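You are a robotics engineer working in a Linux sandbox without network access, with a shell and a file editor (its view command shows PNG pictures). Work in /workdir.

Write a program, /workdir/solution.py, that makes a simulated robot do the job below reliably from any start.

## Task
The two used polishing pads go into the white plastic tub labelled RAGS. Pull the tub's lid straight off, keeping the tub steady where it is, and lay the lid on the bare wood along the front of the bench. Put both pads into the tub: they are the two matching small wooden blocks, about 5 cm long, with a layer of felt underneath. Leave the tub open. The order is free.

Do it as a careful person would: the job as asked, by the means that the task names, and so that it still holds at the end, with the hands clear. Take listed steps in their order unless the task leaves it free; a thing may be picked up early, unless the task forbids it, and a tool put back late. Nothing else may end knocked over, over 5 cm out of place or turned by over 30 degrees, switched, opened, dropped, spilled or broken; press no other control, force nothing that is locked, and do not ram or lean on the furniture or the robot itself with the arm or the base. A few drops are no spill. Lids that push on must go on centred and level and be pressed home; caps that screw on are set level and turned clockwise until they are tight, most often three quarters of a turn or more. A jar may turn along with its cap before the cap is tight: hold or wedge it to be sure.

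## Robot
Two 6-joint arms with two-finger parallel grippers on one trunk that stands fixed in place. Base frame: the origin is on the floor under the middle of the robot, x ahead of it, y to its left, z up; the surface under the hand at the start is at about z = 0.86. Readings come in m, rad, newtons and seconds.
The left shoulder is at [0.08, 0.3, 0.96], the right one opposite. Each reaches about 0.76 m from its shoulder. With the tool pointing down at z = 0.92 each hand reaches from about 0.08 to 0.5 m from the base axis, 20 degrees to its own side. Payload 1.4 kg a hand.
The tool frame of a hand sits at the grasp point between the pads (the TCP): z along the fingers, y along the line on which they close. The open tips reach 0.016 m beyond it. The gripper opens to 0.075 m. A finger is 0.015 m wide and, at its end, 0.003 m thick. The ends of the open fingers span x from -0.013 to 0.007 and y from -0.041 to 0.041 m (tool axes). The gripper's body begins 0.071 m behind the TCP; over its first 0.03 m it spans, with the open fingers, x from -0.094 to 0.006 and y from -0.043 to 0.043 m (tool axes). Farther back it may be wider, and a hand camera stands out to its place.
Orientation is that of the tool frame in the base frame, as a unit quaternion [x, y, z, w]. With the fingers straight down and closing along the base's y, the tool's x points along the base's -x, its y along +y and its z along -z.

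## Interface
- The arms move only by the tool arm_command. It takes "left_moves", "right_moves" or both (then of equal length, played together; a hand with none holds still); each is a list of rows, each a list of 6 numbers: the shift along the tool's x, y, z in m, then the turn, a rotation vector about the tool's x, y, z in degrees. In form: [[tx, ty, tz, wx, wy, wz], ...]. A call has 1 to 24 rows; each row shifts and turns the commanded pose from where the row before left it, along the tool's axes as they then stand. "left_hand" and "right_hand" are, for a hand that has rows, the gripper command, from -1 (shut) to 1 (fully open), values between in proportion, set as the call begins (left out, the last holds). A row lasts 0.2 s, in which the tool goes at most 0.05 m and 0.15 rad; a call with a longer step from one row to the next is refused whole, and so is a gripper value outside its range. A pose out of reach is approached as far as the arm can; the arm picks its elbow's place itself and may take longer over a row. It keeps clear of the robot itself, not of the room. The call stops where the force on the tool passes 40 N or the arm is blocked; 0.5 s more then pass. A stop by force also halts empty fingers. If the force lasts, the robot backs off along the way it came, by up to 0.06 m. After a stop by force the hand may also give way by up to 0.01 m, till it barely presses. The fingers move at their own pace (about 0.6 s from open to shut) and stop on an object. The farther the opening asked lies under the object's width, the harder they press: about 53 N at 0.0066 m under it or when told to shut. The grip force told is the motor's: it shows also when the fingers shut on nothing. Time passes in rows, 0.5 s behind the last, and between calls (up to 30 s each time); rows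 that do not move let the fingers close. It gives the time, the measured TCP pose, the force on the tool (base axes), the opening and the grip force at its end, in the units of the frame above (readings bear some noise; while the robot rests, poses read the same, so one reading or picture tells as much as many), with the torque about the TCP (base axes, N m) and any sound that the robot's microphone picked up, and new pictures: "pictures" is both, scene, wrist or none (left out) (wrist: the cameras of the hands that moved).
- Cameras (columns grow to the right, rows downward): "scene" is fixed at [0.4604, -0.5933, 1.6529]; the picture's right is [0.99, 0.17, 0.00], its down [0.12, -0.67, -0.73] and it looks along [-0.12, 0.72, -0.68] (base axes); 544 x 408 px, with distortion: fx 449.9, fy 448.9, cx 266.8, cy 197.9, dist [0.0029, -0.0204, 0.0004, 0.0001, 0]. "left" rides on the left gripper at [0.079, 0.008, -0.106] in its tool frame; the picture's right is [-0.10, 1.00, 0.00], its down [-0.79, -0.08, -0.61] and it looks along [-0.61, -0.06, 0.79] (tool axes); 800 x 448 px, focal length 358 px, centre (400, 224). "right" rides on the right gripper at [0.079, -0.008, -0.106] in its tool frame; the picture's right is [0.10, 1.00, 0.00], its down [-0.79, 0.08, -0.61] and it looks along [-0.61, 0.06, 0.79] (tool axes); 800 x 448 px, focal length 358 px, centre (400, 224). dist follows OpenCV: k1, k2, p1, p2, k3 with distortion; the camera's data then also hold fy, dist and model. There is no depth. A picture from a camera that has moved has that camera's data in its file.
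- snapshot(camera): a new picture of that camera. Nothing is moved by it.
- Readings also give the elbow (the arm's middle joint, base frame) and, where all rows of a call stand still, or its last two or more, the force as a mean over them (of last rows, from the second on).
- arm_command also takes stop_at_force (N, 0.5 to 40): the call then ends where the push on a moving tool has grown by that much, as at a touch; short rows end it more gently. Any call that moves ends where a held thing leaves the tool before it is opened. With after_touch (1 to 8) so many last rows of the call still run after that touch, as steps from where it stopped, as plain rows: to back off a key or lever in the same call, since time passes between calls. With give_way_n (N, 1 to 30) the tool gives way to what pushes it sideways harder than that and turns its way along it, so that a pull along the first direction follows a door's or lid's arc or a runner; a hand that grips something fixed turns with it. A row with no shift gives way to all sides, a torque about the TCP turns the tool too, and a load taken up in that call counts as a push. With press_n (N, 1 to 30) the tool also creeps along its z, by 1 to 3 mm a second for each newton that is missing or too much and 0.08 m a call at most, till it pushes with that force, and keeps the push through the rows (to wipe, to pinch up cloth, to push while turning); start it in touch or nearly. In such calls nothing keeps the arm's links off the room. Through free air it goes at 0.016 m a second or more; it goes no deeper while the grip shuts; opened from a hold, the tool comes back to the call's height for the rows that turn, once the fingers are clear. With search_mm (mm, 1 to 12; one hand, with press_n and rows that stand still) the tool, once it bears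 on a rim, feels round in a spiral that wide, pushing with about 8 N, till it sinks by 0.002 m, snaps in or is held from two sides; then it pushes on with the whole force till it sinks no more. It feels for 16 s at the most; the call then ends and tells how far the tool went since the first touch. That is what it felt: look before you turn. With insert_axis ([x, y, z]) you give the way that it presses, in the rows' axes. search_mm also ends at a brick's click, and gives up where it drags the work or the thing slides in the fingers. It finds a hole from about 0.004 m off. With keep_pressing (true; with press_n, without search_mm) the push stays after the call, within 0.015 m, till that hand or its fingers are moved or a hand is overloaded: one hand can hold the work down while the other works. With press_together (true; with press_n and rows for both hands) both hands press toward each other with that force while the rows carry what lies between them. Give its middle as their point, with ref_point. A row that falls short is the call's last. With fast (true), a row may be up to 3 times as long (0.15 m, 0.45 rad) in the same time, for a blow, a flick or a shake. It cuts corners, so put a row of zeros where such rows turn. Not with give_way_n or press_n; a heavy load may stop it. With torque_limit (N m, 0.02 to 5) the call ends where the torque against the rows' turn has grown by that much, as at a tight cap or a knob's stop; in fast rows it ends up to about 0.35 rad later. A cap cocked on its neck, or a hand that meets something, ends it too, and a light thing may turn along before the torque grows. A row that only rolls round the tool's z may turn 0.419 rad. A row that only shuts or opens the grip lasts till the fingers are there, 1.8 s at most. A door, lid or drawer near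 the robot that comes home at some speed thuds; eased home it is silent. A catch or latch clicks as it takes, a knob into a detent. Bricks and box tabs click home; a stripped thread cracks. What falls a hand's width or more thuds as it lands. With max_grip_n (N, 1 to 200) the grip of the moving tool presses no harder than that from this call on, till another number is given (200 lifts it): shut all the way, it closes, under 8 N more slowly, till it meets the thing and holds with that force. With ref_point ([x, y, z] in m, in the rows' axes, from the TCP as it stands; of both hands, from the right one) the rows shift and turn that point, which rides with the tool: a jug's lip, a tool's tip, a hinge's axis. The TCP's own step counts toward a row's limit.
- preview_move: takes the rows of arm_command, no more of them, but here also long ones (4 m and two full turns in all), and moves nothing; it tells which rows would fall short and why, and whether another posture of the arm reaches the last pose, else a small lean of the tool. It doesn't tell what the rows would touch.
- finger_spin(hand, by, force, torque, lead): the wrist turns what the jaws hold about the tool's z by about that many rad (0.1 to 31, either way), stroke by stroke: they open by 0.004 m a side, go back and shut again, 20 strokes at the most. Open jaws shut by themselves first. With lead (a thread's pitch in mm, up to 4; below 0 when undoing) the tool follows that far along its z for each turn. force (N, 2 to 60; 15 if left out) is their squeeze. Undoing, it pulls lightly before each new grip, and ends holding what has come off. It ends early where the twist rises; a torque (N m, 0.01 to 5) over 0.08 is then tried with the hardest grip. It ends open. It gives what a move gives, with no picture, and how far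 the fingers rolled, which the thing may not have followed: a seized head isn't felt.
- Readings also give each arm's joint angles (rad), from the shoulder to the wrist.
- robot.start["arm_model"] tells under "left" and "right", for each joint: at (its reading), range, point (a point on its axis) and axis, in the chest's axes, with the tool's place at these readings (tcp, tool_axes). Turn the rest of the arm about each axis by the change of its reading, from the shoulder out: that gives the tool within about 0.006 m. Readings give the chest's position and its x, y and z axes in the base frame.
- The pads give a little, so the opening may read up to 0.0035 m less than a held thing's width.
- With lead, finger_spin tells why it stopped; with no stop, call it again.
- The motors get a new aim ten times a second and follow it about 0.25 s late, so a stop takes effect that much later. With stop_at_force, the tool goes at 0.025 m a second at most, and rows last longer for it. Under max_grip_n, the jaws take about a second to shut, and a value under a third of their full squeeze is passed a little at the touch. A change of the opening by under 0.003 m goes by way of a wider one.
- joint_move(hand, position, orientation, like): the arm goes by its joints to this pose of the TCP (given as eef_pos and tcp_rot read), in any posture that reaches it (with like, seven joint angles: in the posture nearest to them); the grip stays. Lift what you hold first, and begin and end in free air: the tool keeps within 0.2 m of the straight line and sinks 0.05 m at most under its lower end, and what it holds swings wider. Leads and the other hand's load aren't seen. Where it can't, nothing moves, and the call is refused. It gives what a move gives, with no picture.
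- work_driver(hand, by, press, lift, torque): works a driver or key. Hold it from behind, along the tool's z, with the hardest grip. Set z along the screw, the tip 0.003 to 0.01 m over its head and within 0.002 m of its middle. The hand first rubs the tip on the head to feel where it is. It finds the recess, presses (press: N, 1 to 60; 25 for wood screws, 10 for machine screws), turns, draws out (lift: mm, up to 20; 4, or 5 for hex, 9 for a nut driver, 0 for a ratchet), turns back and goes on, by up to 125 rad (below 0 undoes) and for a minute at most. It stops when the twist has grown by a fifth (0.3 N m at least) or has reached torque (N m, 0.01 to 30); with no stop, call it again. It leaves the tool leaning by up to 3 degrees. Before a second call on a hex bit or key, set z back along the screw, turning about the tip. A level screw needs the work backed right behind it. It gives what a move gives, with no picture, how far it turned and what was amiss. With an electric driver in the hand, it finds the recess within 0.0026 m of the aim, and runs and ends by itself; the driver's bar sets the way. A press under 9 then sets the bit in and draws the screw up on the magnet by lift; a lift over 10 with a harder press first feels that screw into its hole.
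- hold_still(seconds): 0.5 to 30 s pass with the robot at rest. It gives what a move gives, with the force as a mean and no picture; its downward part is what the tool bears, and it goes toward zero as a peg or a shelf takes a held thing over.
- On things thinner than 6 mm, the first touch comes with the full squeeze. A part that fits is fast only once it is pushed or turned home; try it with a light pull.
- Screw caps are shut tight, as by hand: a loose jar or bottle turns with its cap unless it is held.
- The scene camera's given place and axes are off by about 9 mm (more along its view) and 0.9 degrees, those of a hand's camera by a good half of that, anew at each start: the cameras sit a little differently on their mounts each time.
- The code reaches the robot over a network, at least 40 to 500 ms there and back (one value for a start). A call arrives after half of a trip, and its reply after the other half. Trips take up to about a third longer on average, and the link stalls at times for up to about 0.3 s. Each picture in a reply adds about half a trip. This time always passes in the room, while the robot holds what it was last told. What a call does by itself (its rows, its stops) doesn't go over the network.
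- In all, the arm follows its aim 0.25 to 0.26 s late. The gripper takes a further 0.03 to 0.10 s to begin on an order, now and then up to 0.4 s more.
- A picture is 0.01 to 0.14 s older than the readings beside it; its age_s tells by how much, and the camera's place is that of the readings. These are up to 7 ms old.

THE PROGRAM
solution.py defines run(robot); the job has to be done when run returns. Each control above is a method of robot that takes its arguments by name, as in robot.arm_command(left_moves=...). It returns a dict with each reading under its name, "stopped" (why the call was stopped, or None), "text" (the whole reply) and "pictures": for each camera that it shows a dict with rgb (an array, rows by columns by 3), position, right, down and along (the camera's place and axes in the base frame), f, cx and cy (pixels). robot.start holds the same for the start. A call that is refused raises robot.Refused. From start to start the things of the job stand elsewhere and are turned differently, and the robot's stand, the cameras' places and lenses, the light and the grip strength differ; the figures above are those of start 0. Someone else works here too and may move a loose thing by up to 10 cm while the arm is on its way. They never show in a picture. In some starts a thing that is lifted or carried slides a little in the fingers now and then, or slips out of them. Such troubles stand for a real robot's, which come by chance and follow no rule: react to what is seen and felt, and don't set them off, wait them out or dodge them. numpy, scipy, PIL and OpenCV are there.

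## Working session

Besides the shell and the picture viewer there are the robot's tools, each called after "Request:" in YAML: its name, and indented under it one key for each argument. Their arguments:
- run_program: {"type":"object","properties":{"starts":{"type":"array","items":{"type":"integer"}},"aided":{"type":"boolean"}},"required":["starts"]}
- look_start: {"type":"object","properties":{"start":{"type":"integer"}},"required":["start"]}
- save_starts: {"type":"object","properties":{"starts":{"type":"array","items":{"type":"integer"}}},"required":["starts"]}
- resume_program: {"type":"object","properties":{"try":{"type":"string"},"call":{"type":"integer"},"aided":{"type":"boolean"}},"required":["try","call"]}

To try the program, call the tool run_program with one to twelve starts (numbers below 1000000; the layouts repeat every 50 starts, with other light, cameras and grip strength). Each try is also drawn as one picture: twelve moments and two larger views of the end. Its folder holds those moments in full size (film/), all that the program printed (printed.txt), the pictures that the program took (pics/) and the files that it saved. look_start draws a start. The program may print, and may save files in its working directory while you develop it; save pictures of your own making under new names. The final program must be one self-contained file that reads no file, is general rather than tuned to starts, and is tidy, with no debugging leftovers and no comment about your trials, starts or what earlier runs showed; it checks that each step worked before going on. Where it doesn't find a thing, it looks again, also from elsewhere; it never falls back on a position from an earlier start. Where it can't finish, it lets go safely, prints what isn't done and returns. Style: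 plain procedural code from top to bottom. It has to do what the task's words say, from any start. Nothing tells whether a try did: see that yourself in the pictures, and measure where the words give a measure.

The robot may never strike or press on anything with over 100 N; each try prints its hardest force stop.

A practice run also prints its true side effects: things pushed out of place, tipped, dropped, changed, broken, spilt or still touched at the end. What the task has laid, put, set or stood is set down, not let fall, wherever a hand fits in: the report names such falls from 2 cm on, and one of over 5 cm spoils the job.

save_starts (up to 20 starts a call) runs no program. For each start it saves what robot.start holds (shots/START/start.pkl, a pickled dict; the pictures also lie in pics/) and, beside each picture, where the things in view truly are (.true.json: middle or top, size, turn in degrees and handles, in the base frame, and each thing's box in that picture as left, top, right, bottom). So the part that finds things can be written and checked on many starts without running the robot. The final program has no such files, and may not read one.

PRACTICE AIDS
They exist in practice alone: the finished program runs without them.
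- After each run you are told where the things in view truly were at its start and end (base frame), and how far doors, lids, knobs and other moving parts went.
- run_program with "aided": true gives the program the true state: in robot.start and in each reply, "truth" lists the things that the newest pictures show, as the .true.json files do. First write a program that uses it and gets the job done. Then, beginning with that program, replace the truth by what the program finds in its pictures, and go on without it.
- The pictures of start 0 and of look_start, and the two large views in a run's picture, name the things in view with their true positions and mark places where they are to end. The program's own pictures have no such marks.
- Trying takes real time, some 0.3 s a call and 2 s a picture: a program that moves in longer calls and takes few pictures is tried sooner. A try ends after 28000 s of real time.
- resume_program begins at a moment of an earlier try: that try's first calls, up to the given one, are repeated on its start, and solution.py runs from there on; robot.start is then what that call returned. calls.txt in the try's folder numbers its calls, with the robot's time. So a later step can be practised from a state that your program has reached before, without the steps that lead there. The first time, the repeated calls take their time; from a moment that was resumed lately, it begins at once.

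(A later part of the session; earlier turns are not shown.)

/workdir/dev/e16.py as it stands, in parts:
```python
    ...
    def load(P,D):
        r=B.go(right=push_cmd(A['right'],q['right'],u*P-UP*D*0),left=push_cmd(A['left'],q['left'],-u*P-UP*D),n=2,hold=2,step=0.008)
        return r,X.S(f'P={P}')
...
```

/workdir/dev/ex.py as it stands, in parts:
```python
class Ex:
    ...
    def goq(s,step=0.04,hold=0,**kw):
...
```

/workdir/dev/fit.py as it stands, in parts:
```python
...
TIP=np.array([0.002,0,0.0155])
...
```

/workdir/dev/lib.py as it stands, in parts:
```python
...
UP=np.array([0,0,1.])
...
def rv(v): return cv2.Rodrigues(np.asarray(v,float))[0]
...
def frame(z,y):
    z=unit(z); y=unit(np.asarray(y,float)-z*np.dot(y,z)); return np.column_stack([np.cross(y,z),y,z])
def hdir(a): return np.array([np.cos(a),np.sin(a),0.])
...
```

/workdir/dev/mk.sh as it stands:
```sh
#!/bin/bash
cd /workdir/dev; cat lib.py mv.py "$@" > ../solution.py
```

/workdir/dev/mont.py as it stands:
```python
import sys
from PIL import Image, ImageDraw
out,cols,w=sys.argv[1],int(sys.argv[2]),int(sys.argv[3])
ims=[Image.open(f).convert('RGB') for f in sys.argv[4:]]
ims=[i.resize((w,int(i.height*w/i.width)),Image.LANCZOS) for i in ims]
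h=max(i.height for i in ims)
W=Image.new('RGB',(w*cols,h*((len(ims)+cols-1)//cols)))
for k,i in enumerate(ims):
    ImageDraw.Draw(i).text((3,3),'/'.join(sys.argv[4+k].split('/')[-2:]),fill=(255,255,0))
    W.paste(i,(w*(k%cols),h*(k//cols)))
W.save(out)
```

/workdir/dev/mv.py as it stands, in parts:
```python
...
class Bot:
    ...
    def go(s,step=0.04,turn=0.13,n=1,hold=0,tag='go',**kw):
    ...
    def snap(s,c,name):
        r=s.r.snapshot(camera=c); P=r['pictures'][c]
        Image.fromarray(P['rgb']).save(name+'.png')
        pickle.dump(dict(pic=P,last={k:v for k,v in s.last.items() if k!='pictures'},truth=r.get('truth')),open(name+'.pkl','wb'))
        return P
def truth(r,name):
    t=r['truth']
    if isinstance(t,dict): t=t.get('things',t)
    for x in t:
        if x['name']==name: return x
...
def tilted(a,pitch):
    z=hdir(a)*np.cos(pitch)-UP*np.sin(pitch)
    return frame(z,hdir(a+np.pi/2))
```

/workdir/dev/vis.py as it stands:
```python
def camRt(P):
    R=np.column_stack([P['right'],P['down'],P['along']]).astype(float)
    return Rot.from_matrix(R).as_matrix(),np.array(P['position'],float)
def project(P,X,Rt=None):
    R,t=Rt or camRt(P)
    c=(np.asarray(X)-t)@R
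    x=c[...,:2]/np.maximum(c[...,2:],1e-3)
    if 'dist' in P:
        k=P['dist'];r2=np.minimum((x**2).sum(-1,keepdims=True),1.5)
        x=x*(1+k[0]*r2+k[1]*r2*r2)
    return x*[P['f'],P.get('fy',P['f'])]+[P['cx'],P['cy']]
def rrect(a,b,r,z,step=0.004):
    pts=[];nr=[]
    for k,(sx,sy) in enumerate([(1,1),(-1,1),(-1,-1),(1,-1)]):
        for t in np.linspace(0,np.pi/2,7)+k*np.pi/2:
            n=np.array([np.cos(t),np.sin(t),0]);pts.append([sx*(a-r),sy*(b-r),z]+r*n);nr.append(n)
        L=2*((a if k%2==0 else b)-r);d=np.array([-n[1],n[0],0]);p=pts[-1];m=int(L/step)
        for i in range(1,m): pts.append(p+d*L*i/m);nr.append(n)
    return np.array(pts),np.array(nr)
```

Request:
resume_program:
  try: "020_start0"
  call: 39
  aided: true

```text
start 0: the program ran to its end; ended at 86 s after 30 calls; force stops 0; side effects: none; picture: runs/022_start0/film.png
truly, at the start (base frame, m): white tub middle [0.524, 0.17, 0.935], turned -88.0 degrees; felt oil pad middle [0.523, -0.16, 0.874], turned 135.0 degrees; felt wax pad middle [0.426, -0.061, 0.874], turned 110.0 degrees; white tub lid middle [0.524, 0.17, 1.014], turned -88.0 degrees; oil dish middle [0.695, 0.23, 0.874], turned -90.0 degrees; sanding block middle [0.715, 0.32, 0.878], turned -2.0 degrees; guitar bridge middle [0.695, -0.165, 0.869], turned -10.0 degrees; green buffing compound bar middle [0.753, -0.218, 0.871], turned -84.0 degrees; bone nut blank middle [0.735, 0.145, 0.866], turned -82.0 degrees; steel screw dish middle [0.695, -0.065, 0.872], turned -90.0 degrees; practice fingerboard middle [0.745, 0.515, 0.875], turned -90.0 degrees; D tuning key middle [0.799, 0.215, 0.905], turned to -0.0 degrees (shut 0.0, open 360.0); A tuning key middle [0.799, 0.18, 0.914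], turned to -0.0 degrees (shut 0.0, open 360.0); fret hammer middle [0.775, 0.425, 0.87], turned 0.0 degrees; low E tuning key middle [0.799, 0.145, 0.922], turned to -0.0 degrees (shut 0.0, open 360.0); old toothbrush middle [0.765, -0.07, 0.871], turned -88.0 degrees
truly, at the end (base frame, m): white tub middle [0.529, 0.176, 0.935], turned -89.0 degrees; bench front strip top [0.505, -0.6, 0.86], turned -90.0 degrees; felt oil pad middle [0.523, -0.16, 0.874], turned 135.0 degrees; felt wax pad middle [0.426, -0.061, 0.874], turned 110.0 degrees; white tub lid middle [0.488, -0.425, 0.863], turned -179.0 degrees; sanding block middle [0.715, 0.32, 0.878], turned -2.0 degrees; oil dish middle [0.695, 0.23, 0.874], turned -90.0 degrees; bone nut blank middle [0.735, 0.145, 0.866], turned -82.0 degrees; practice fingerboard middle [0.745, 0.515, 0.875], turned -90.0 degrees; D tuning key middle [0.799, 0.215, 0.905], turned to -0.0 degrees (shut 0.0, open 360.0); fret hammer middle [0.775, 0.425, 0.87], turned 0.0 degrees; A tuning key middle [0.799, 0.18, 0.914], turned to -0.0 degrees (shut 0.0, open 360.0); low E tuning key middle [0.799, 0.145, 0.922], turned to -0.0 degrees (shut 0.0, open 360.0); guitar bridge middle [0.695, -0.165, 0.869], turned -10.0 degrees; green buffing compound bar middle [0.753, -0.218, 0.871], turned -84.0 degrees; bass thumbwheel middle [0.811, -0.538, 0.971], turned to 0.0 degrees (shut 0.0, open 360.0)
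truly, parts that move: D tuning key turns from 0 (shut) to 360 (open) degrees: -0 at the start, -0 to -0 on the way, -0 at the end; A tuning key turns from 0 (shut) to 360 (open) degrees: -0 at the start, -0 to -0 on the way, -0 at the end; low E tuning key turns from 0 (shut) to 360 (open) degrees: -0 at the start, -0 to -0 on the way, -0 at the end; bass thumbwheel turns from 0 (shut) to 360 (open) degrees: 0 at the start, 0 to 0 on the way, 0 at the end
  locate right 0.76 75 [-14.4  -2.4   4.7] [ 0.6 -1.7  0.1]
 [([0.527, 0.175, 0.935], -90.0, 0), ([0.527, 0.175, 1.015], -91.0, 0)] [([0.5208, 0.2598, 0.9914], 0.008, 0.1, array([-1.6, -1. ,  1.2])), ([0.5421, 0.099, 1.0086], 0.0259, 0.1, array([-8.4, -4.5,  0.8]))]
pinch ([0.527, 0.176, 1.015], -91.0, 0) [0.5427, 0.0992, 1.0092] 0.0058 [-0.58, -1.1, 0.98] None
up ([0.53, 0.178, 1.031], -90.0, 2) [0.5453, 0.1003, 1.0266] 0.0058 None None
over ([0.491, -0.422, 0.967], 179.0, 26) [0.4284, -0.42, 0.9908] 0.0058 None None
edge ([0.489, -0.423, 0.897], 179.0, 26) [0.4255, -0.4211, 0.9207] 0.0058 [-0.23, 0.68, 2.48] None
fork ([0.486, -0.424, 0.863], -179.0, 0) [0.4253, -0.4211, 0.9205] 0.0147 [-1.23, 1.33, 1.51] None
down ([0.486, -0.424, 0.863], -179.0, 0) [0.426, -0.4217, 0.8794] 0.0147 [-0.13, -0.59, 3.6] None
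steep ([0.488, -0.425, 0.863], -179.0, 0) [0.4364, -0.4214, 0.8852] 0.0298 [-2.81, 1.39, -0.37] None
away ([0.488, -0.425, 0.863], -179.0, 0) [0.3899, -0.4204, 0.9417] 0.0298 None None
```

```bash
cd /workdir; d=runs/022_start0; tail -2 $d/calls.txt; python3 dev/mont.py m.png 2 700 $d/up.png $d/edge.png $d/down.png $d/steep.png
```

```text
68 86.2 s arm_command
69 86.4 s snapshot
```

View /workdir/m.png

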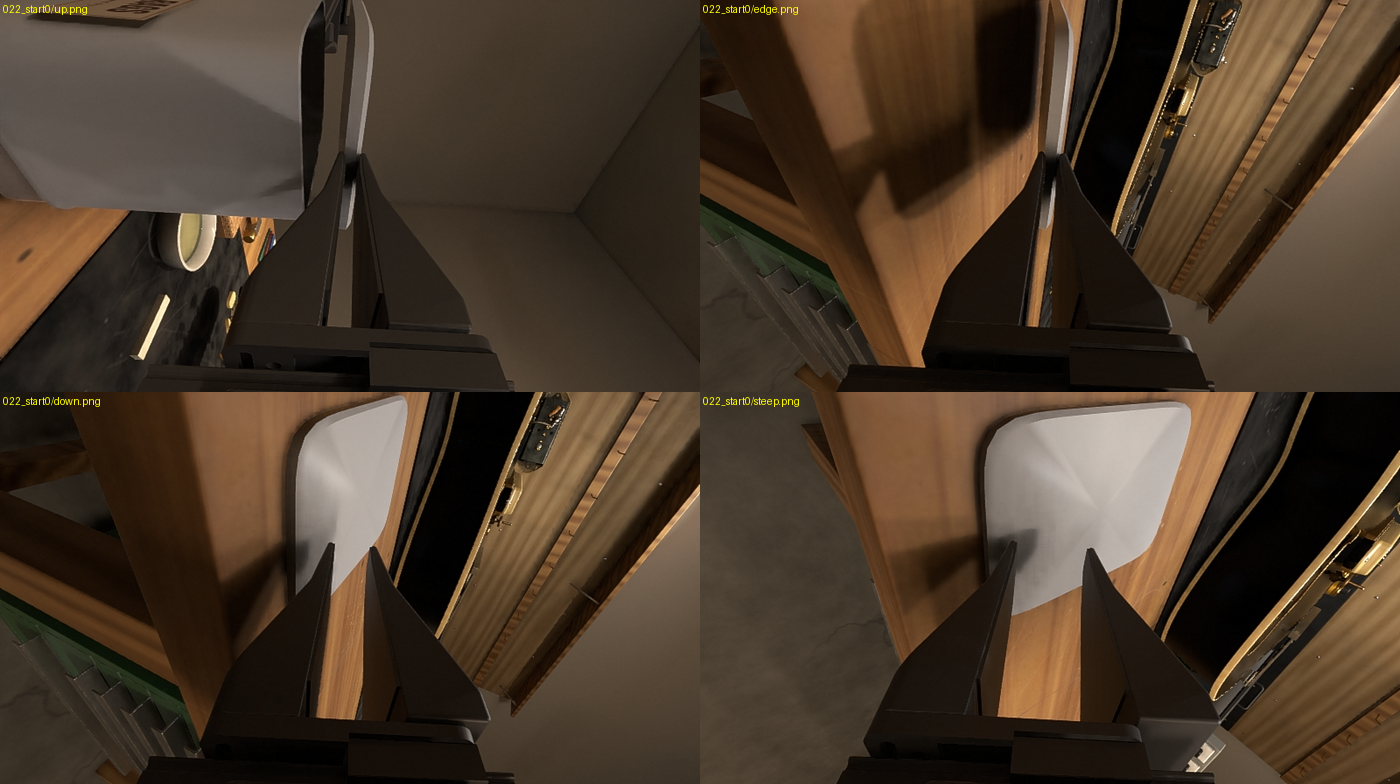

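```bash
cd /workdir/dev; grep -n "" ../runs/022_start0/calls.txt | sed -n 48,62p | tr '\n' ';'; cat > e19.py <<'E'
def run(robot):
    X=Ex(robot,0,[0.529,0.176,0],-89);B=X.B;A=X.A
    B.cmd=pickle.load(open('/workdir/runs/022_start0/cmd.pkl','rb'))
    def lid(tag):
        r=robot.snapshot(camera='scene');t=truth(r,'white tub lid');L=B.last
        print(tag,t and (t['centre'],t['yaw'],t['tilt']),L['right_eef_pos'],L['right_gripper_width'],L.get('right_mean force'),L.get('heard'))
    R0=frame(hdir(0),UP);y=np.array([0,1.,0])
    tip=np.array([0.44,-0.42,0.868-0.0047])
    R1=rv(y*0.48)@R0
    B.cmd['right']=(tip+UP*0.05-R1@TIP,R1)
    for z in (0.035,0.02,0.008,-0.002):
        B.go(right=(tip+UP*z-R1@TIP,R1),step=0.005,hold=2);lid(z)
    B.snap('right','down')
    B.go(right=(None,None),right_hand=-0.5,hold=2);lid('fork')
    R2=rv(y*0.95)@R0;low=TIP+[0,-0.012,0]
    B.go(right=(tip-R2@low-[0.012,0,0],R2),turn=0.06,hold=2);lid('steep')
    B.go(right=(B.cmd['right'][0]-R2[:,2]*0.12,None),step=0.015);lid('away')
    for k,(p,yw) in enumerate([((0.523,-0.16),135),((0.426,-0.061),110)]):
        R=frame(-UP,hdir(np.radians(yw-180+90)))
        X.goq(right=(np.r_[p,0.97],R),hold=2,right_hand=1);B.snap('right',f'pad{k}')
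    X.goq(right=(np.array([0.42,0.0,1.09]),tilted(0.8,1.0)))
    X.goq(right=(np.array([0.53,0.17,1.06]),tilted(0.9,1.15)),hold=2);B.snap('right','tub');B.snap('scene','sc')
    pickle.dump(B.cmd,open('cmd.pkl','wb'))
E
./mk.sh vis.py fit.py ex.py e19.py
```

```text
48:48 61.7 s arm_command;49:49 61.8 s snapshot;50:50 63.8 s arm_command;51:51 63.9 s snapshot;52:52 64.2 s snapshot;53:53 65.7 s arm_command;54:54 71.3 s arm_command;55:55 72.8 s arm_command;56:56 73.0 s snapshot;57:57 75.5 s arm_command;58:58 75.6 s snapshot;59:59 75.8 s snapshot;60:60 77.6 s arm_command;61:61 77.7 s snapshot;62:62 80.5 s arm_command;
```

Request:
resume_program:
  try: "022_start0"
  call: 57
  aided: true

```text
start 0: the program ran to its end; ended at 104 s after 23 calls; force stops 0; side effects: none; picture: runs/023_start0/film.png
truly, at the start (base frame, m): white tub middle [0.524, 0.17, 0.935], turned -88.0 degrees; felt oil pad middle [0.523, -0.16, 0.874], turned 135.0 degrees; felt wax pad middle [0.426, -0.061, 0.874], turned 110.0 degrees; white tub lid middle [0.524, 0.17, 1.014], turned -88.0 degrees; oil dish middle [0.695, 0.23, 0.874], turned -90.0 degrees; sanding block middle [0.715, 0.32, 0.878], turned -2.0 degrees; guitar bridge middle [0.695, -0.165, 0.869], turned -10.0 degrees; green buffing compound bar middle [0.753, -0.218, 0.871], turned -84.0 degrees; bone nut blank middle [0.735, 0.145, 0.866], turned -82.0 degrees; steel screw dish middle [0.695, -0.065, 0.872], turned -90.0 degrees; practice fingerboard middle [0.745, 0.515, 0.875], turned -90.0 degrees; D tuning key middle [0.799, 0.215, 0.905], turned to -0.0 degrees (shut 0.0, open 360.0); A tuning key middle [0.799, 0.18, 0.914], turned to -0.0 degrees (shut 0.0, open 360.0); fret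 hammer middle [0.775, 0.425, 0.87], turned 0.0 degrees; low E tuning key middle [0.799, 0.145, 0.922], turned to -0.0 degrees (shut 0.0, open 360.0); old toothbrush middle [0.765, -0.07, 0.871], turned -88.0 degrees
truly, at the end (base frame, m): white tub middle [0.529, 0.176, 0.935], turned -89.0 degrees; felt oil pad middle [0.523, -0.16, 0.874], turned 135.0 degrees; felt wax pad middle [0.426, -0.061, 0.874], turned 110.0 degrees; sanding block middle [0.715, 0.32, 0.878], turned -2.0 degrees; oil dish middle [0.695, 0.23, 0.874], turned -90.0 degrees; bone nut blank middle [0.735, 0.145, 0.866], turned -82.0 degrees; steel screw dish middle [0.695, -0.065, 0.872], turned -90.0 degrees; practice fingerboard middle [0.745, 0.515, 0.875], turned -90.0 degrees; low E tuning key middle [0.799, 0.145, 0.922], turned to -0.0 degrees (shut 0.0, open 360.0); D tuning key middle [0.799, 0.215, 0.905], turned to -0.0 degrees (shut 0.0, open 360.0); A tuning key middle [0.799, 0.18, 0.914], turned to -0.0 degrees (shut 0.0, open 360.0); fret hammer middle [0.775, 0.425, 0.87], turned 0.0 degrees; old toothbrush middle [0.765, -0.07, 0.871], turned -88.0 degrees; guitar bridge middle [0.695, -0.165, 0.869], turned -10.0 degrees; cork neck rest middle [0.849, 0.025, 0.905], turned -90.0 degrees
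truly, parts that move: D tuning key turns from 0 (shut) to 360 (open) degrees: -0 at the start, -0 to -0 on the way, -0 at the end; A tuning key turns from 0 (shut) to 360 (open) degrees: -0 at the start, -0 to -0 on the way, -0 at the end; low E tuning key turns from 0 (shut) to 360 (open) degrees: -0 at the start, -0 to -0 on the way, -0 at the end; bass thumbwheel turns from 0 (shut) to 360 (open) degrees: 0 at the start, 0 to 0 on the way, 0 at the end
0.035 ([0.492, -0.425, 0.892], 179.0, 25) [0.4281, -0.4231, 0.9131] 0.0058 [0.2, 0.28, 3.67] None
0.02 ([0.497, -0.426, 0.889], 179.0, 22) [0.4324, -0.424, 0.9072] 0.0058 [-0.83, 0.16, 4.14] None
0.008 ([0.5, -0.426, 0.885], 179.0, 18) [0.4341, -0.425, 0.8978] 0.0058 [-0.47, -0.12, 4.69] None
-0.002 ([0.502, -0.426, 0.881], 179.0, 15) [0.4351, -0.4259, 0.8902] 0.0058 [-1.33, 0.69, 4.76] None
fork ([0.501, -0.427, 0.863], 179.0, 0) [0.429, -0.4231, 0.8753] 0.0186 [0.24, -0.64, 1.32] None
steep ([0.501, -0.427, 0.863], 179.0, 0) [0.4277, -0.4217, 0.8837] 0.0186 [-2.73, 0.69, -0.31] None
away ([0.501, -0.427, 0.863], 179.0, 0) [0.3569, -0.4208, 0.9738] 0.0186 None None
ik fail right (array([0.216 , 0.9416, 0.5038, 1.4587, 1.5689, 1.0069]), np.float64(0.0897233149003998), np.float64(0.07714918090652856))
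ik fail right (array([ 0.7804,  0.9416,  0.4364,  1.2017,  1.5224, -0.1051]), np.float64(0.13224648429799835), np.float64(0.3341542624243783))
```

```bash
cd /workdir; d=runs/023_start0; tail -2 $d/calls.txt; python3 dev/mont.py m.png 2 700 $d/down.png $d/pad0.png $d/pad1.png $d/tub.png
```

```text
79 103.0 s snapshot
80 103.4 s snapshot
```

View /workdir/m.png

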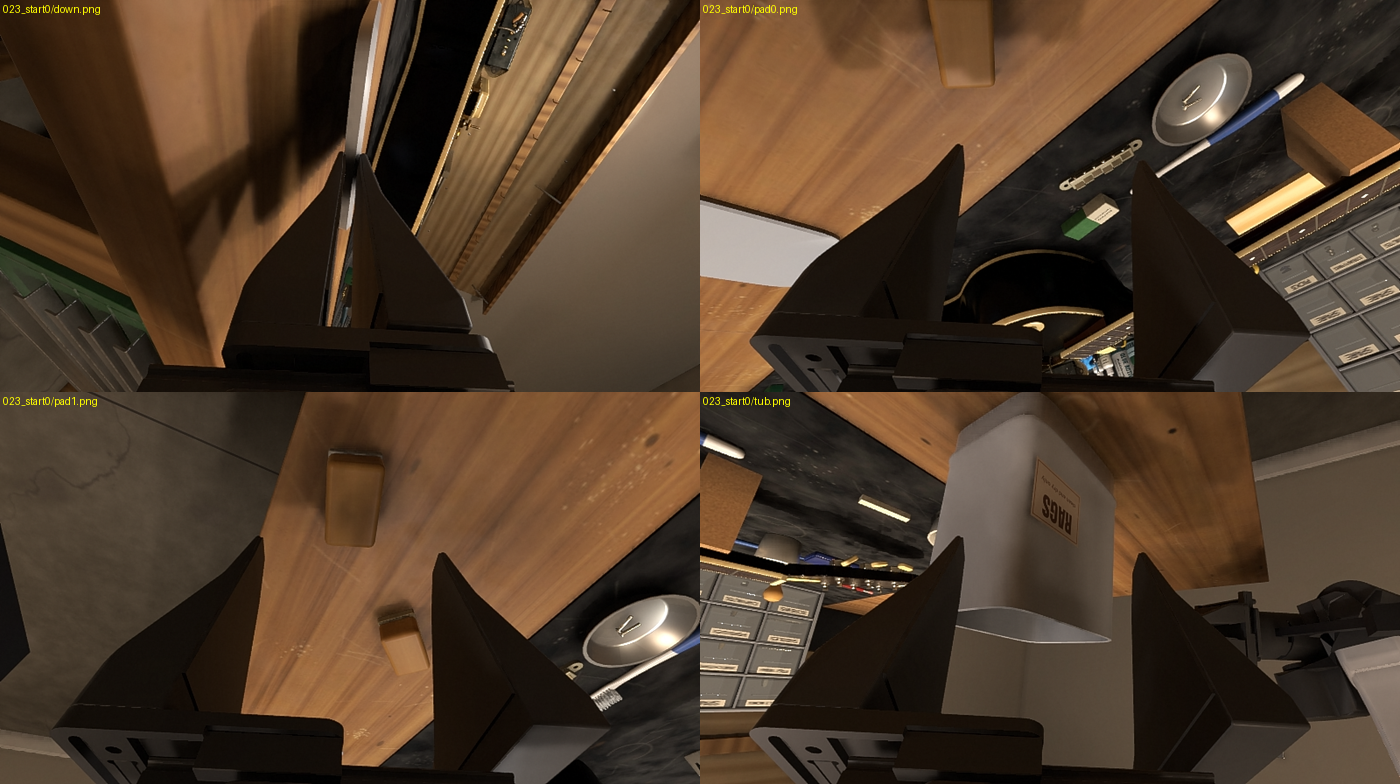

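```bash
cd /workdir; ls; ls dev; cat dev/mk.sh; cat dev/lib.py dev/mv.py dev/vis.py
```

```text
dev
m.png
m0.png
m1.png
pics
runs
shots
solution.py
start0
tab.py
e1.py
e10.py
e11.py
e12.py
e13.py
e14.py
e15.py
e16.py
e17.py
e18.py
e19.py
e2.py
e3.py
e4.py
e5.py
e6.py
e7.py
e8.py
e9.py
ex.py
fit.py
geo.py
lib.py
mk.sh
mont.py
mv.py
t1.py
t10.py
t2.py
t3.py
t4.py
t5.py
t6.py
t7.py
t8.py
t9.py
vis.py
#!/bin/bash
cd /workdir/dev; cat lib.py mv.py "$@" > ../solution.py
import numpy as np, cv2, pickle, time
from scipy.spatial.transform import Rotation as Rot
np.set_printoptions(precision=4, suppress=True, linewidth=160)
UP=np.array([0,0,1.])
def unit(v):
    v=np.asarray(v,float); return v/np.linalg.norm(v)
def rv(v): return cv2.Rodrigues(np.asarray(v,float))[0]
def logR(R): return Rot.from_matrix(R).as_rotvec()
def frame(z,y):
    z=unit(z); y=unit(np.asarray(y,float)-z*np.dot(y,z)); return np.column_stack([np.cross(y,z),y,z])
def hdir(a): return np.array([np.cos(a),np.sin(a),0.])
class Arm:
    def __init__(s,start,h):
        m=start['arm_model'][h]; k=[0,1,3,4,5,6]
        s.at=np.array(m['at'])[k]; s.rng=np.array(m['range'])[k]
        c=np.array(start['chest position'])
        s.pt=np.array(m['point'])[k]+c; s.ax=np.array([unit(m['axis'][i]) for i in k])
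        s.p0=np.array(m['tcp'])+c; s.R0=Rot.from_matrix(np.array(m['tool_axes']).T).as_matrix()
    def fk(s,q):
        R=np.eye(3);t=np.zeros(3);P=[];A=[]
        for i in range(6):
            P.append(R@s.pt[i]+t);A.append(R@s.ax[i])
            r=rv(s.ax[i]*(q[i]-s.at[i]))
            t=t+R@(s.pt[i]-r@s.pt[i]);R=R@r
        return R@s.p0+t,R@s.R0,np.array(P),np.array(A)
    def ik(s,p,R,q0=None):
        q=(s.at if q0 is None else np.array(q0)).copy()
        for it in range(80):
            pp,RR,P,A=s.fk(q)
            e=np.r_[p-pp,0.2*logR(R@RR.T)]
            if np.linalg.norm(e)<1e-4: break
            J=np.vstack([np.cross(A,pp-P).T,0.2*A.T])
            d=J.T@np.linalg.solve(J@J.T+1e-4*np.eye(6),e)
            d*=min(1,0.4/np.abs(d).max())
            q=np.clip(q+d,s.rng[:,0],s.rng[:,1])
        return q,np.linalg.norm(e),min((q-s.rng[:,0]).min(),(s.rng[:,1]-q).min())
def q7(q): return [float(v) for v in np.insert(q,2,0.)]
def meas(r,h): return np.array(r[h+'_eef_pos']),Rot.from_quat(r[h+'_tcp_rot']).as_matrix()
from PIL import Image
class Bot:
    def __init__(s,robot):
        s.r=robot; s.last=robot.start; s.n=0; s.hands=["left","right"]
        s.cmd={h:meas(robot.start,h) for h in ('left','right')}
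    def show(s,r,tag=''):
        s.last=r
        o=f"[{tag}] t={r['t']} stop={r['stopped']}"
        for h in ('left','right'):
            if h not in s.hands: continue
            p,R=meas(r,h)
            o+=f"\n   {h} p={p} dp={(p-s.cmd[h][0])*1000} dR={np.degrees(logR(R@s.cmd[h][1].T)).round(1)} F={r[h+'_wrist_force']} T={r[h+'_torque']} w={r[h+'_gripper_width']} g={r[h+'_grip_force']}"
        print(o)
        return r
    def jm(s,h,p,R,like=None):
        kw={} if like is None else dict(like=q7(like))
        r=s.r.joint_move(hand=h,position=[float(v) for v in p],orientation=[float(v) for v in Rot.from_matrix(R).as_quat()],**kw)
        s.cmd[h]=(np.array(p,float),R)
        return s.show(r,'jm '+h)
    def go(s,step=0.04,turn=0.13,n=1,hold=0,tag='go',**kw):
        T={h:kw.pop(h) for h in ('left','right') if h in kw}
        T={h:(np.array(t[0],float) if t[0] is not None else s.cmd[h][0],t[1] if t[1] is not None else s.cmd[h][1]) for h,t in T.items()}
        for h,(p,R) in T.items():
            n=max(n,int(np.ceil(np.linalg.norm(p-s.cmd[h][0])/step)),int(np.ceil(np.linalg.norm(logR(s.cmd[h][1].T@R))/turn)))
        rows={}
        for h,(p,R) in T.items():
            p0,R0=s.cmd[h]; w=logR(R0.T@R)/n; d=(p-p0)/n
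            rows[h]=[[float(v) for v in np.r_[(R0@rv(w*i)).T@d,np.degrees(w)]] for i in range(n)]+[[0.]*6]*hold
            s.cmd[h]=(p,R)
        N=n+hold
        for i in range(0,N,24):
            k=dict(kw)
            if i+24<N: k.pop('pictures',None)
            r=s.r.arm_command(**{h+'_moves':v[i:i+24] for h,v in rows.items()},**k)
            if r['stopped']: break
        return s.show(r,tag)
    def snap(s,c,name):
        r=s.r.snapshot(camera=c); P=r['pictures'][c]
        Image.fromarray(P['rgb']).save(name+'.png')
        pickle.dump(dict(pic=P,last={k:v for k,v in s.last.items() if k!='pictures'},truth=r.get('truth')),open(name+'.pkl','wb'))
        return P
def truth(r,name):
    t=r['truth']
    if isinstance(t,dict): t=t.get('things',t)
    for x in t:
        if x['name']==name: return x
def tt(r):
    print('     TRUE',[(t['name'][6:],t['centre'],t['yaw'],t['tilt']) for t in r['truth'] if 'tub' in t['name']])
def tilted(a,pitch):
    z=hdir(a)*np.cos(pitch)-UP*np.sin(pitch)
    return frame(z,hdir(a+np.pi/2))
def camRt(P):
    R=np.column_stack([P['right'],P['down'],P['along']]).astype(float)
    return Rot.from_matrix(R).as_matrix(),np.array(P['position'],float)
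def project(P,X,Rt=None):
    R,t=Rt or camRt(P)
    c=(np.asarray(X)-t)@R
    x=c[...,:2]/np.maximum(c[...,2:],1e-3)
    if 'dist' in P:
        k=P['dist'];r2=np.minimum((x**2).sum(-1,keepdims=True),1.5)
        x=x*(1+k[0]*r2+k[1]*r2*r2)
    return x*[P['f'],P.get('fy',P['f'])]+[P['cx'],P['cy']]
def rrect(a,b,r,z,step=0.004):
    pts=[];nr=[]
    for k,(sx,sy) in enumerate([(1,1),(-1,1),(-1,-1),(1,-1)]):
        for t in np.linspace(0,np.pi/2,7)+k*np.pi/2:
            n=np.array([np.cos(t),np.sin(t),0]);pts.append([sx*(a-r),sy*(b-r),z]+r*n);nr.append(n)
        L=2*((a if k%2==0 else b)-r);d=np.array([-n[1],n[0],0]);p=pts[-1];m=int(L/step)
        for i in range(1,m): pts.append(p+d*L*i/m);nr.append(n)
    return np.array(pts),np.array(nr)
```

```bash
cd /workdir; cat dev/fit.py dev/ex.py
```

```text
SH=dict(lr=0.022,lz=0.150,lt=0.157,ba=0.0628,bb=0.0452,br=0.012,ra=0.0646,rb=0.0462,rr=0.0178,rz=0.0232,fa=0.0622,fb=0.0452,fr=0.018)
def loop(a,b,r,z,m=(14,9),k=5):
    pts=[];nr=[]
    for i,(sx,sy) in enumerate([(1,1),(-1,1),(-1,-1),(1,-1)]):
        t=(np.arange(k)+0.5)/k*np.pi/2+i*np.pi/2
        n=np.c_[np.cos(t),np.sin(t),0*t];c=np.array([sx*(a-r),sy*(b-r),z])
        pts.append(c+r*n);nr.append(n)
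        n=hdir((i+1)*np.pi/2);d=np.array([-n[1],n[0],0]);L=2*((a,b)[i%2]-r);M=m[i%2]
        pts.append(c+r*n+d*L*((np.arange(M)+0.5)/M)[:,None]);nr.append(np.tile(n,(M,1)))
    return np.vstack(pts),np.vstack(nr)
def tub_edges(eye,S=SH):
    X=[];T=[]
    for i,(a,b,r,z) in enumerate([(0.068,0.05,S['lr'],S['lt']),(0.068,0.05,S['lr'],S['lz']),(S['ra'],S['rb'],S['rr'],S['rz']),(S['fa'],S['fb'],S['fr'],0)]):
        p,n=loop(a,b,r,z)
        vis=((eye-p)*n).sum(1)>0.01
        if i==0 and eye[2]>z+0.012: vis[:]=True
        X.append(np.c_[p,vis]);T.append(np.cross(UP,n))
    p,n=loop(S['ba'],S['bb'],S['br'],0,k=30)
    e=np.arctan2(*(p-eye)[:,1::-1].T)-np.arctan2(-eye[1],-eye[0]);e=(e+np.pi)%(2*np.pi)-np.pi
    for j in (e.argmax(),e.argmin()):
        z=np.linspace(0.03,0.142,20)
        X.append(np.c_[p[j]+z[:,None]*UP,np.ones(20)]);T.append(np.tile(UP,(20,1)))
    X=np.vstack(X)
    return X[:,:3],np.vstack(T),X[:,3]>0
def finger_mask(P,p,R,w,grow=16):
    m=np.zeros(P['rgb'].shape[:2],np.uint8)
    for s in (1,-1):
        V=[[x,s*(w/2+y),z] for x,y,z in [(0.006,0,0.016),(0.006,0.003,0.016),(-0.008,0,0.016),(-0.09,0,-0.06),(0.006,0,-0.065),(0.006,0.028,-0.065),(-0.09,0.028,-0.06)]]
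        cv2.fillConvexPoly(m,cv2.convexHull(project(P,p+np.array(V)@R.T).astype(np.int32)),1)
    m[385:,90:730]=1
    return cv2.dilate(m,np.ones((2*grow+1,)*2,np.uint8))>0
def grads(rgb,s=0.9):
    L=np.log(cv2.GaussianBlur(rgb.astype(np.float32),(0,0),s)+25)
    return cv2.Sobel(L,cv2.CV_32F,1,0)/8,cv2.Sobel(L,cv2.CV_32F,0,1)/8
def sample(im,u):
    u=np.asarray(u,np.float32)
    return cv2.remap(im,u.reshape(u.shape[0],-1,2),None,cv2.INTER_LINEAR).reshape(u.shape[:-1]+im.shape[2:])
def normals(P,X,T,Rt):
    u=project(P,X,Rt);d=project(P,X+T*1e-3,Rt)-u;d/=np.linalg.norm(d,axis=1,keepdims=True)+1e-9
    return u,np.c_[-d[:,1],d[:,0]]
def profile(G,u,n,rad):
    s=np.arange(-rad,rad+0.1,0.5);U=u[:,None]+s[None,:,None]*n[:,None]
    gx,gy=sample(G[0],U),sample(G[1],U)
    a=np.linalg.norm(gx*n[:,None,0,None]+gy*n[:,None,1,None],axis=2)
    b=np.linalg.norm(gx*n[:,None,1,None]-gy*n[:,None,0,None],axis=2)
    return s,np.maximum(a-b,0)
def match(G,u,n,rad):
    s,a=profile(G,u,n,rad+1)
    peak=(a>=np.roll(a,1,1))&(a>=np.roll(a,-1,1));peak[:,[0,-1]]=False
    q=np.where(peak,a/(a+0.04),0)*np.exp(-0.5*(s/(0.6*rad))**2)
    j=np.clip(q.argmax(1),1,len(s)-2);i=np.arange(len(u))
    l,c,r=a[i,j-1],a[i,j],a[i,j+1]
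    return s[j]+0.25*np.clip((r-l)/np.maximum(2*c-l-r,1e-6),-1,1),q[i,j]
def free(mask,u):
    H,W=mask.shape;v=np.clip(u,0,[W-1,H-1]).astype(int)
    return (u>2).all(1)&(u<[W-3,H-3]).all(1)&~mask[v[:,1],v[:,0]]
def moved(Rt,x):
    return rv(x[:3])@Rt[0],Rt[1]+x[3:6]
def refine(P,G,mask,Rt0,x,rads=(8,6,4,3,2,2),S=SH,prior=(0.07,0.015)):
    x=x.copy();Wp=np.diag([1/prior[0]]*3+[1/prior[1]]*3)
    for rad in rads:
        Rt=moved(Rt0,x);X,T,vis=tub_edges(Rt[1],S);u,n=normals(P,X,T,Rt);ok=vis&free(mask,u)
        X,u,n=X[ok],u[ok],n[ok]
        if len(X)<20: return x,0,0
        d,q=match(G,u,n,rad)
        J=np.array([((project(P,X,moved(Rt0,x+1e-5*e))-u)*n).sum(1)/1e-5 for e in np.eye(6)]).T
        dx=np.zeros(6)
        for _ in range(4):
            w=q/(1+((d-J@dx)/(0.35*rad))**2)
            dx=np.linalg.solve(J.T@(J*w[:,None])+Wp@Wp*4,J.T@(w*d)-Wp@Wp@x*4)
        x+=dx
    return x,(q*np.exp(-0.5*(d-J@dx)**2)).mean(),len(X)
def coarse(P,G,mask,Rt0,reach=48,top=16):
    maps=[]
    for k in range(8):
        c,s=np.cos(k*np.pi/8),np.sin(k*np.pi/8)
        a=np.maximum(np.linalg.norm(G[0]*c+G[1]*s,axis=2)-np.linalg.norm(G[0]*s-G[1]*c,axis=2),0)
        a=cv2.GaussianBlur(cv2.dilate(a/(a+0.04),np.ones((3,3))),(0,0),1.5);a[mask]=0.2
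        maps.append(cv2.copyMakeBorder(a,100,100,100,100,cv2.BORDER_CONSTANT,value=0.2))
    maps=np.array(maps)
    X,T,vis=tub_edges(Rt0[1]);X,T=X[vis],T[vis]
    view=X.mean(0)-Rt0[1];dist=np.linalg.norm(view);view/=dist;e1=unit(np.cross(view,UP));e2=np.cross(view,e1)
    g=np.arange(-reach,reach+1,3)/P['f'];cand=[]
    A,B=[v.ravel() for v in np.meshgrid(g,g)]
    for roll in np.radians([-6,-3,0,3,6]):
        for dd in (-0.02,-0.01,0,0.01,0.02):
            x=np.r_[view*roll,view*dd];u,n=normals(P,X,T,moved(Rt0,x))
            k=np.round(np.arctan2(n[:,1],n[:,0])/(np.pi/8)).astype(int)%8
            d1=project(P,X,moved(Rt0,x+np.r_[e1*0.01,0,0,0]))-u;d2=project(P,X,moved(Rt0,x+np.r_[e2*0.01,0,0,0]))-u
            U=u+100+(A[:,None,None]*d1+B[:,None,None]*d2)*100
            U=np.clip(U,0,[maps.shape[2]-1,maps.shape[1]-1]).astype(int)
            sc=maps[k,U[...,1],U[...,0]].mean(1)
            for j in np.argsort(-sc)[:3]: cand.append((sc[j],x+np.r_[e1*A[j]+e2*B[j],0,0,0]))
    cand.sort(key=lambda c:-c[0])
    return [c[1] for c in cand[:top]]
def fit_tub(P,tub,yaw,mask,S=SH):
    Rz=rv([0,0,yaw]);R,t=camRt(P);Rt0=(Rz.T@R,Rz.T@(t-tub));G=grads(P['rgb'])
    res=[refine(P,G,mask,Rt0,x,S=S) for x in coarse(P,G,mask,Rt0)]
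    x,sc,n=max(res,key=lambda r:r[1])
    return Rt0,x,sc,n,G
def draw(P,Rt,mask,S=SH,k=1):
    im=P['rgb'].copy();im[mask]=(im[mask]*0.7+[0,0,40]).astype(np.uint8);im=cv2.resize(im,None,fx=k,fy=k,interpolation=cv2.INTER_CUBIC)
    X,T,vis=tub_edges(Rt[1],S)
    for u in project(P,X[vis],Rt): cv2.circle(im,tuple(int(round((v+0.5)*k-0.5)) for v in u),1,(0,255,0),-1)
    return im
FV=np.array([[-0.0306,0,-0.021],[-0.0165,0,0.0011],[-0.0042,0,0.0148],[0.0076,0,0.0157],[0.0079,0.0021,0.0129],[0.0079,0.0068,-0.0132],[0.0079,0.016,-0.0355]])
TIP=np.array([0.002,0,0.0155])
def outline(w):
    X=[];T=[]
    for s in (-1,1):
        W=(FV+[0,w/2,0])*[1,s,1]
        for a,b,n in zip(W,W[1:],[8,6,4,2,7,8]):
            X.append(a+(b-a)*((np.arange(n)+0.5)/n)[:,None]);T.append(np.tile(unit(b-a),(n,1)))
    return np.vstack(X),np.vstack(T)
def calib_mount(r,h):
    P=r['pictures'][h];p,R=meas(r,h);Rc,t=camRt(P);Rt0=(R.T@Rc,R.T@(t-p));G=grads(P['rgb'])
    X,T=outline(r[h+'_gripper_width']);u,n=normals(P,X,T,Rt0)
    s,a=profile(G,u,n,50);a=cv2.GaussianBlur(a/(a+0.04),(9,1),2)
    J=np.array([((project(P,X,moved(Rt0,1e-5*e))-u)*n).sum(1)/1e-5 for e in np.eye(6)]).T
    g=np.arange(-0.015,0.0151,0.00075);C=np.array(np.meshgrid(g,g,g)).reshape(3,-1).T
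    k=np.clip(np.round((C@J[:,3:].T+50)*2),0,len(s)-1).astype(int)
    x=np.r_[0,0,0,C[a[np.arange(len(u)),k].mean(1).argmax()]]
    W=np.diag([1/0.007**2]*3+[1/0.005**2]*3)*0.25
    for rad in (4,3,2,2):
        u,n=normals(P,X,T,moved(Rt0,x));d,q=match(G,u,n,rad)
        x+=np.linalg.solve(J.T@(J*q[:,None])+W,J.T@(q*d)-W@x)
    return moved(Rt0,x),q.mean(),x
KJ=np.array([80,80,80,10,10,10.])
def push_cmd(A,q,f,m=np.zeros(3)):
    p,R,P,ax=A.fk(q);tip=p+R@TIP
    return A.fk(q+(np.cross(ax,tip-P)@f+ax@m)/KJ)[:2]
class Ex:
    def __init__(s,robot,n,c,yaw):
        s.B=B=Bot(robot);s.robot=robot
        B.show=lambda r,tag='':(setattr(B,'last',r),r['stopped'] and print(r['stopped']),r)[2]
        st=pickle.load(open(f'/workdir/shots/{n}/start.pkl','rb'))
        s.A={h:Arm(st,h) for h in ('left','right')}
        s.M={h:calib_mount(st,h) for h in s.A};s.c=np.array(c);s.yaw=np.radians(yaw);s.cnt=0
    def S(s,tag=''):
        r=s.robot.snapshot(camera='scene');L=s.B.last
        print(tag,[(t['centre'],t['yaw'],t['tilt']) for t in r['truth'] if 'tub' in t['name']],[(L[h+'_eef_pos'],L[h+'_gripper_width'],L[h+'_grip_force'],np.round(L.get(h+'_mean force',0),1)) for h in s.A]); return r
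    def locate(s,h):
        s.cnt+=1;B=s.B;M=s.M
        P=B.snap(h,f'v{s.cnt}');p,R=meas(B.last,h)
        mask=finger_mask(P,p,R,B.last[h+'_gripper_width'])
        tub=s.c+UP*0.86;y=s.yaw
        Rt0,x,sc,N,G=fit_tub(P,tub,y,mask);Rt=moved(Rt0,x);Rz=rv([0,0,y])
        Image.fromarray(draw(P,Rt,mask)).save(f'o{s.cnt}.png')
        Rw=Rz@Rt[0]@M[h][0][0].T;pw=Rz@Rt[1]+tub-Rw@M[h][0][1]
        print('  locate',h,round(sc,2),N,((pw-p)*1000).round(1),np.degrees(logR(Rw@R.T)).round(1))
        return pw-p,Rw@R.T
    def reach(s,h,tip,Rd,e,n=3,**kw):
        B=s.B;R=e[1].T@Rd;p=tip-Rd@TIP-e[0]
        for i in range(n):
            pm,Rm=meas(B.last,h)
            if np.linalg.norm(p-pm)<0.0012: break
            B.go(**{h:(B.cmd[h][0]+(p-pm)*(1 if i==0 else 0.8),R@Rm.T@B.cmd[h][1])},step=0.005,hold=2,**kw)
    def q(s,h): return s.A[h].ik(*meas(s.B.last,h),np.delete(s.B.last[h+'_joint angles'],2))[0]
    def goq(s,step=0.04,hold=0,**kw):
        T={h:kw.pop(h) for h in ('left','right') if h in kw};B=s.B
        q0={h:s.A[h].ik(*B.cmd[h],np.delete(B.last[h+'_joint angles'],2))[0] for h in T}
        q1={h:s.A[h].ik(*T[h],[q0[h][0],0.5,1.8,-0.5,1.57,0]) for h in T}
        for h in T:
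            if q1[h][1]>1e-3: print('ik fail',h,q1[h])
        for n in range(1,200):
            P={h:[B.cmd[h]]+[s.A[h].fk(q0[h]+(q1[h][0]-q0[h])*(i+1)/n)[:2] for i in range(n)] for h in T}
            rows={h:np.array([np.r_[a[1].T@(b[0]-a[0]),np.degrees(logR(a[1].T@b[1]))] for a,b in zip(P[h],P[h][1:])]) for h in T}
            if all(np.linalg.norm(r[:,:3],axis=1).max()<step and np.linalg.norm(r[:,3:],axis=1).max()<8 for r in rows.values()): break
        for i in range(0,n+hold,24):
            r=s.robot.arm_command(**{h+'_moves':(v.tolist()+[[0.]*6]*hold)[i:i+24] for h,v in rows.items()},**kw)
            B.show(r)
            if 'out of reach' in r['text']: print('out of reach')
        for h in T: B.cmd[h]=P[h][-1]
```

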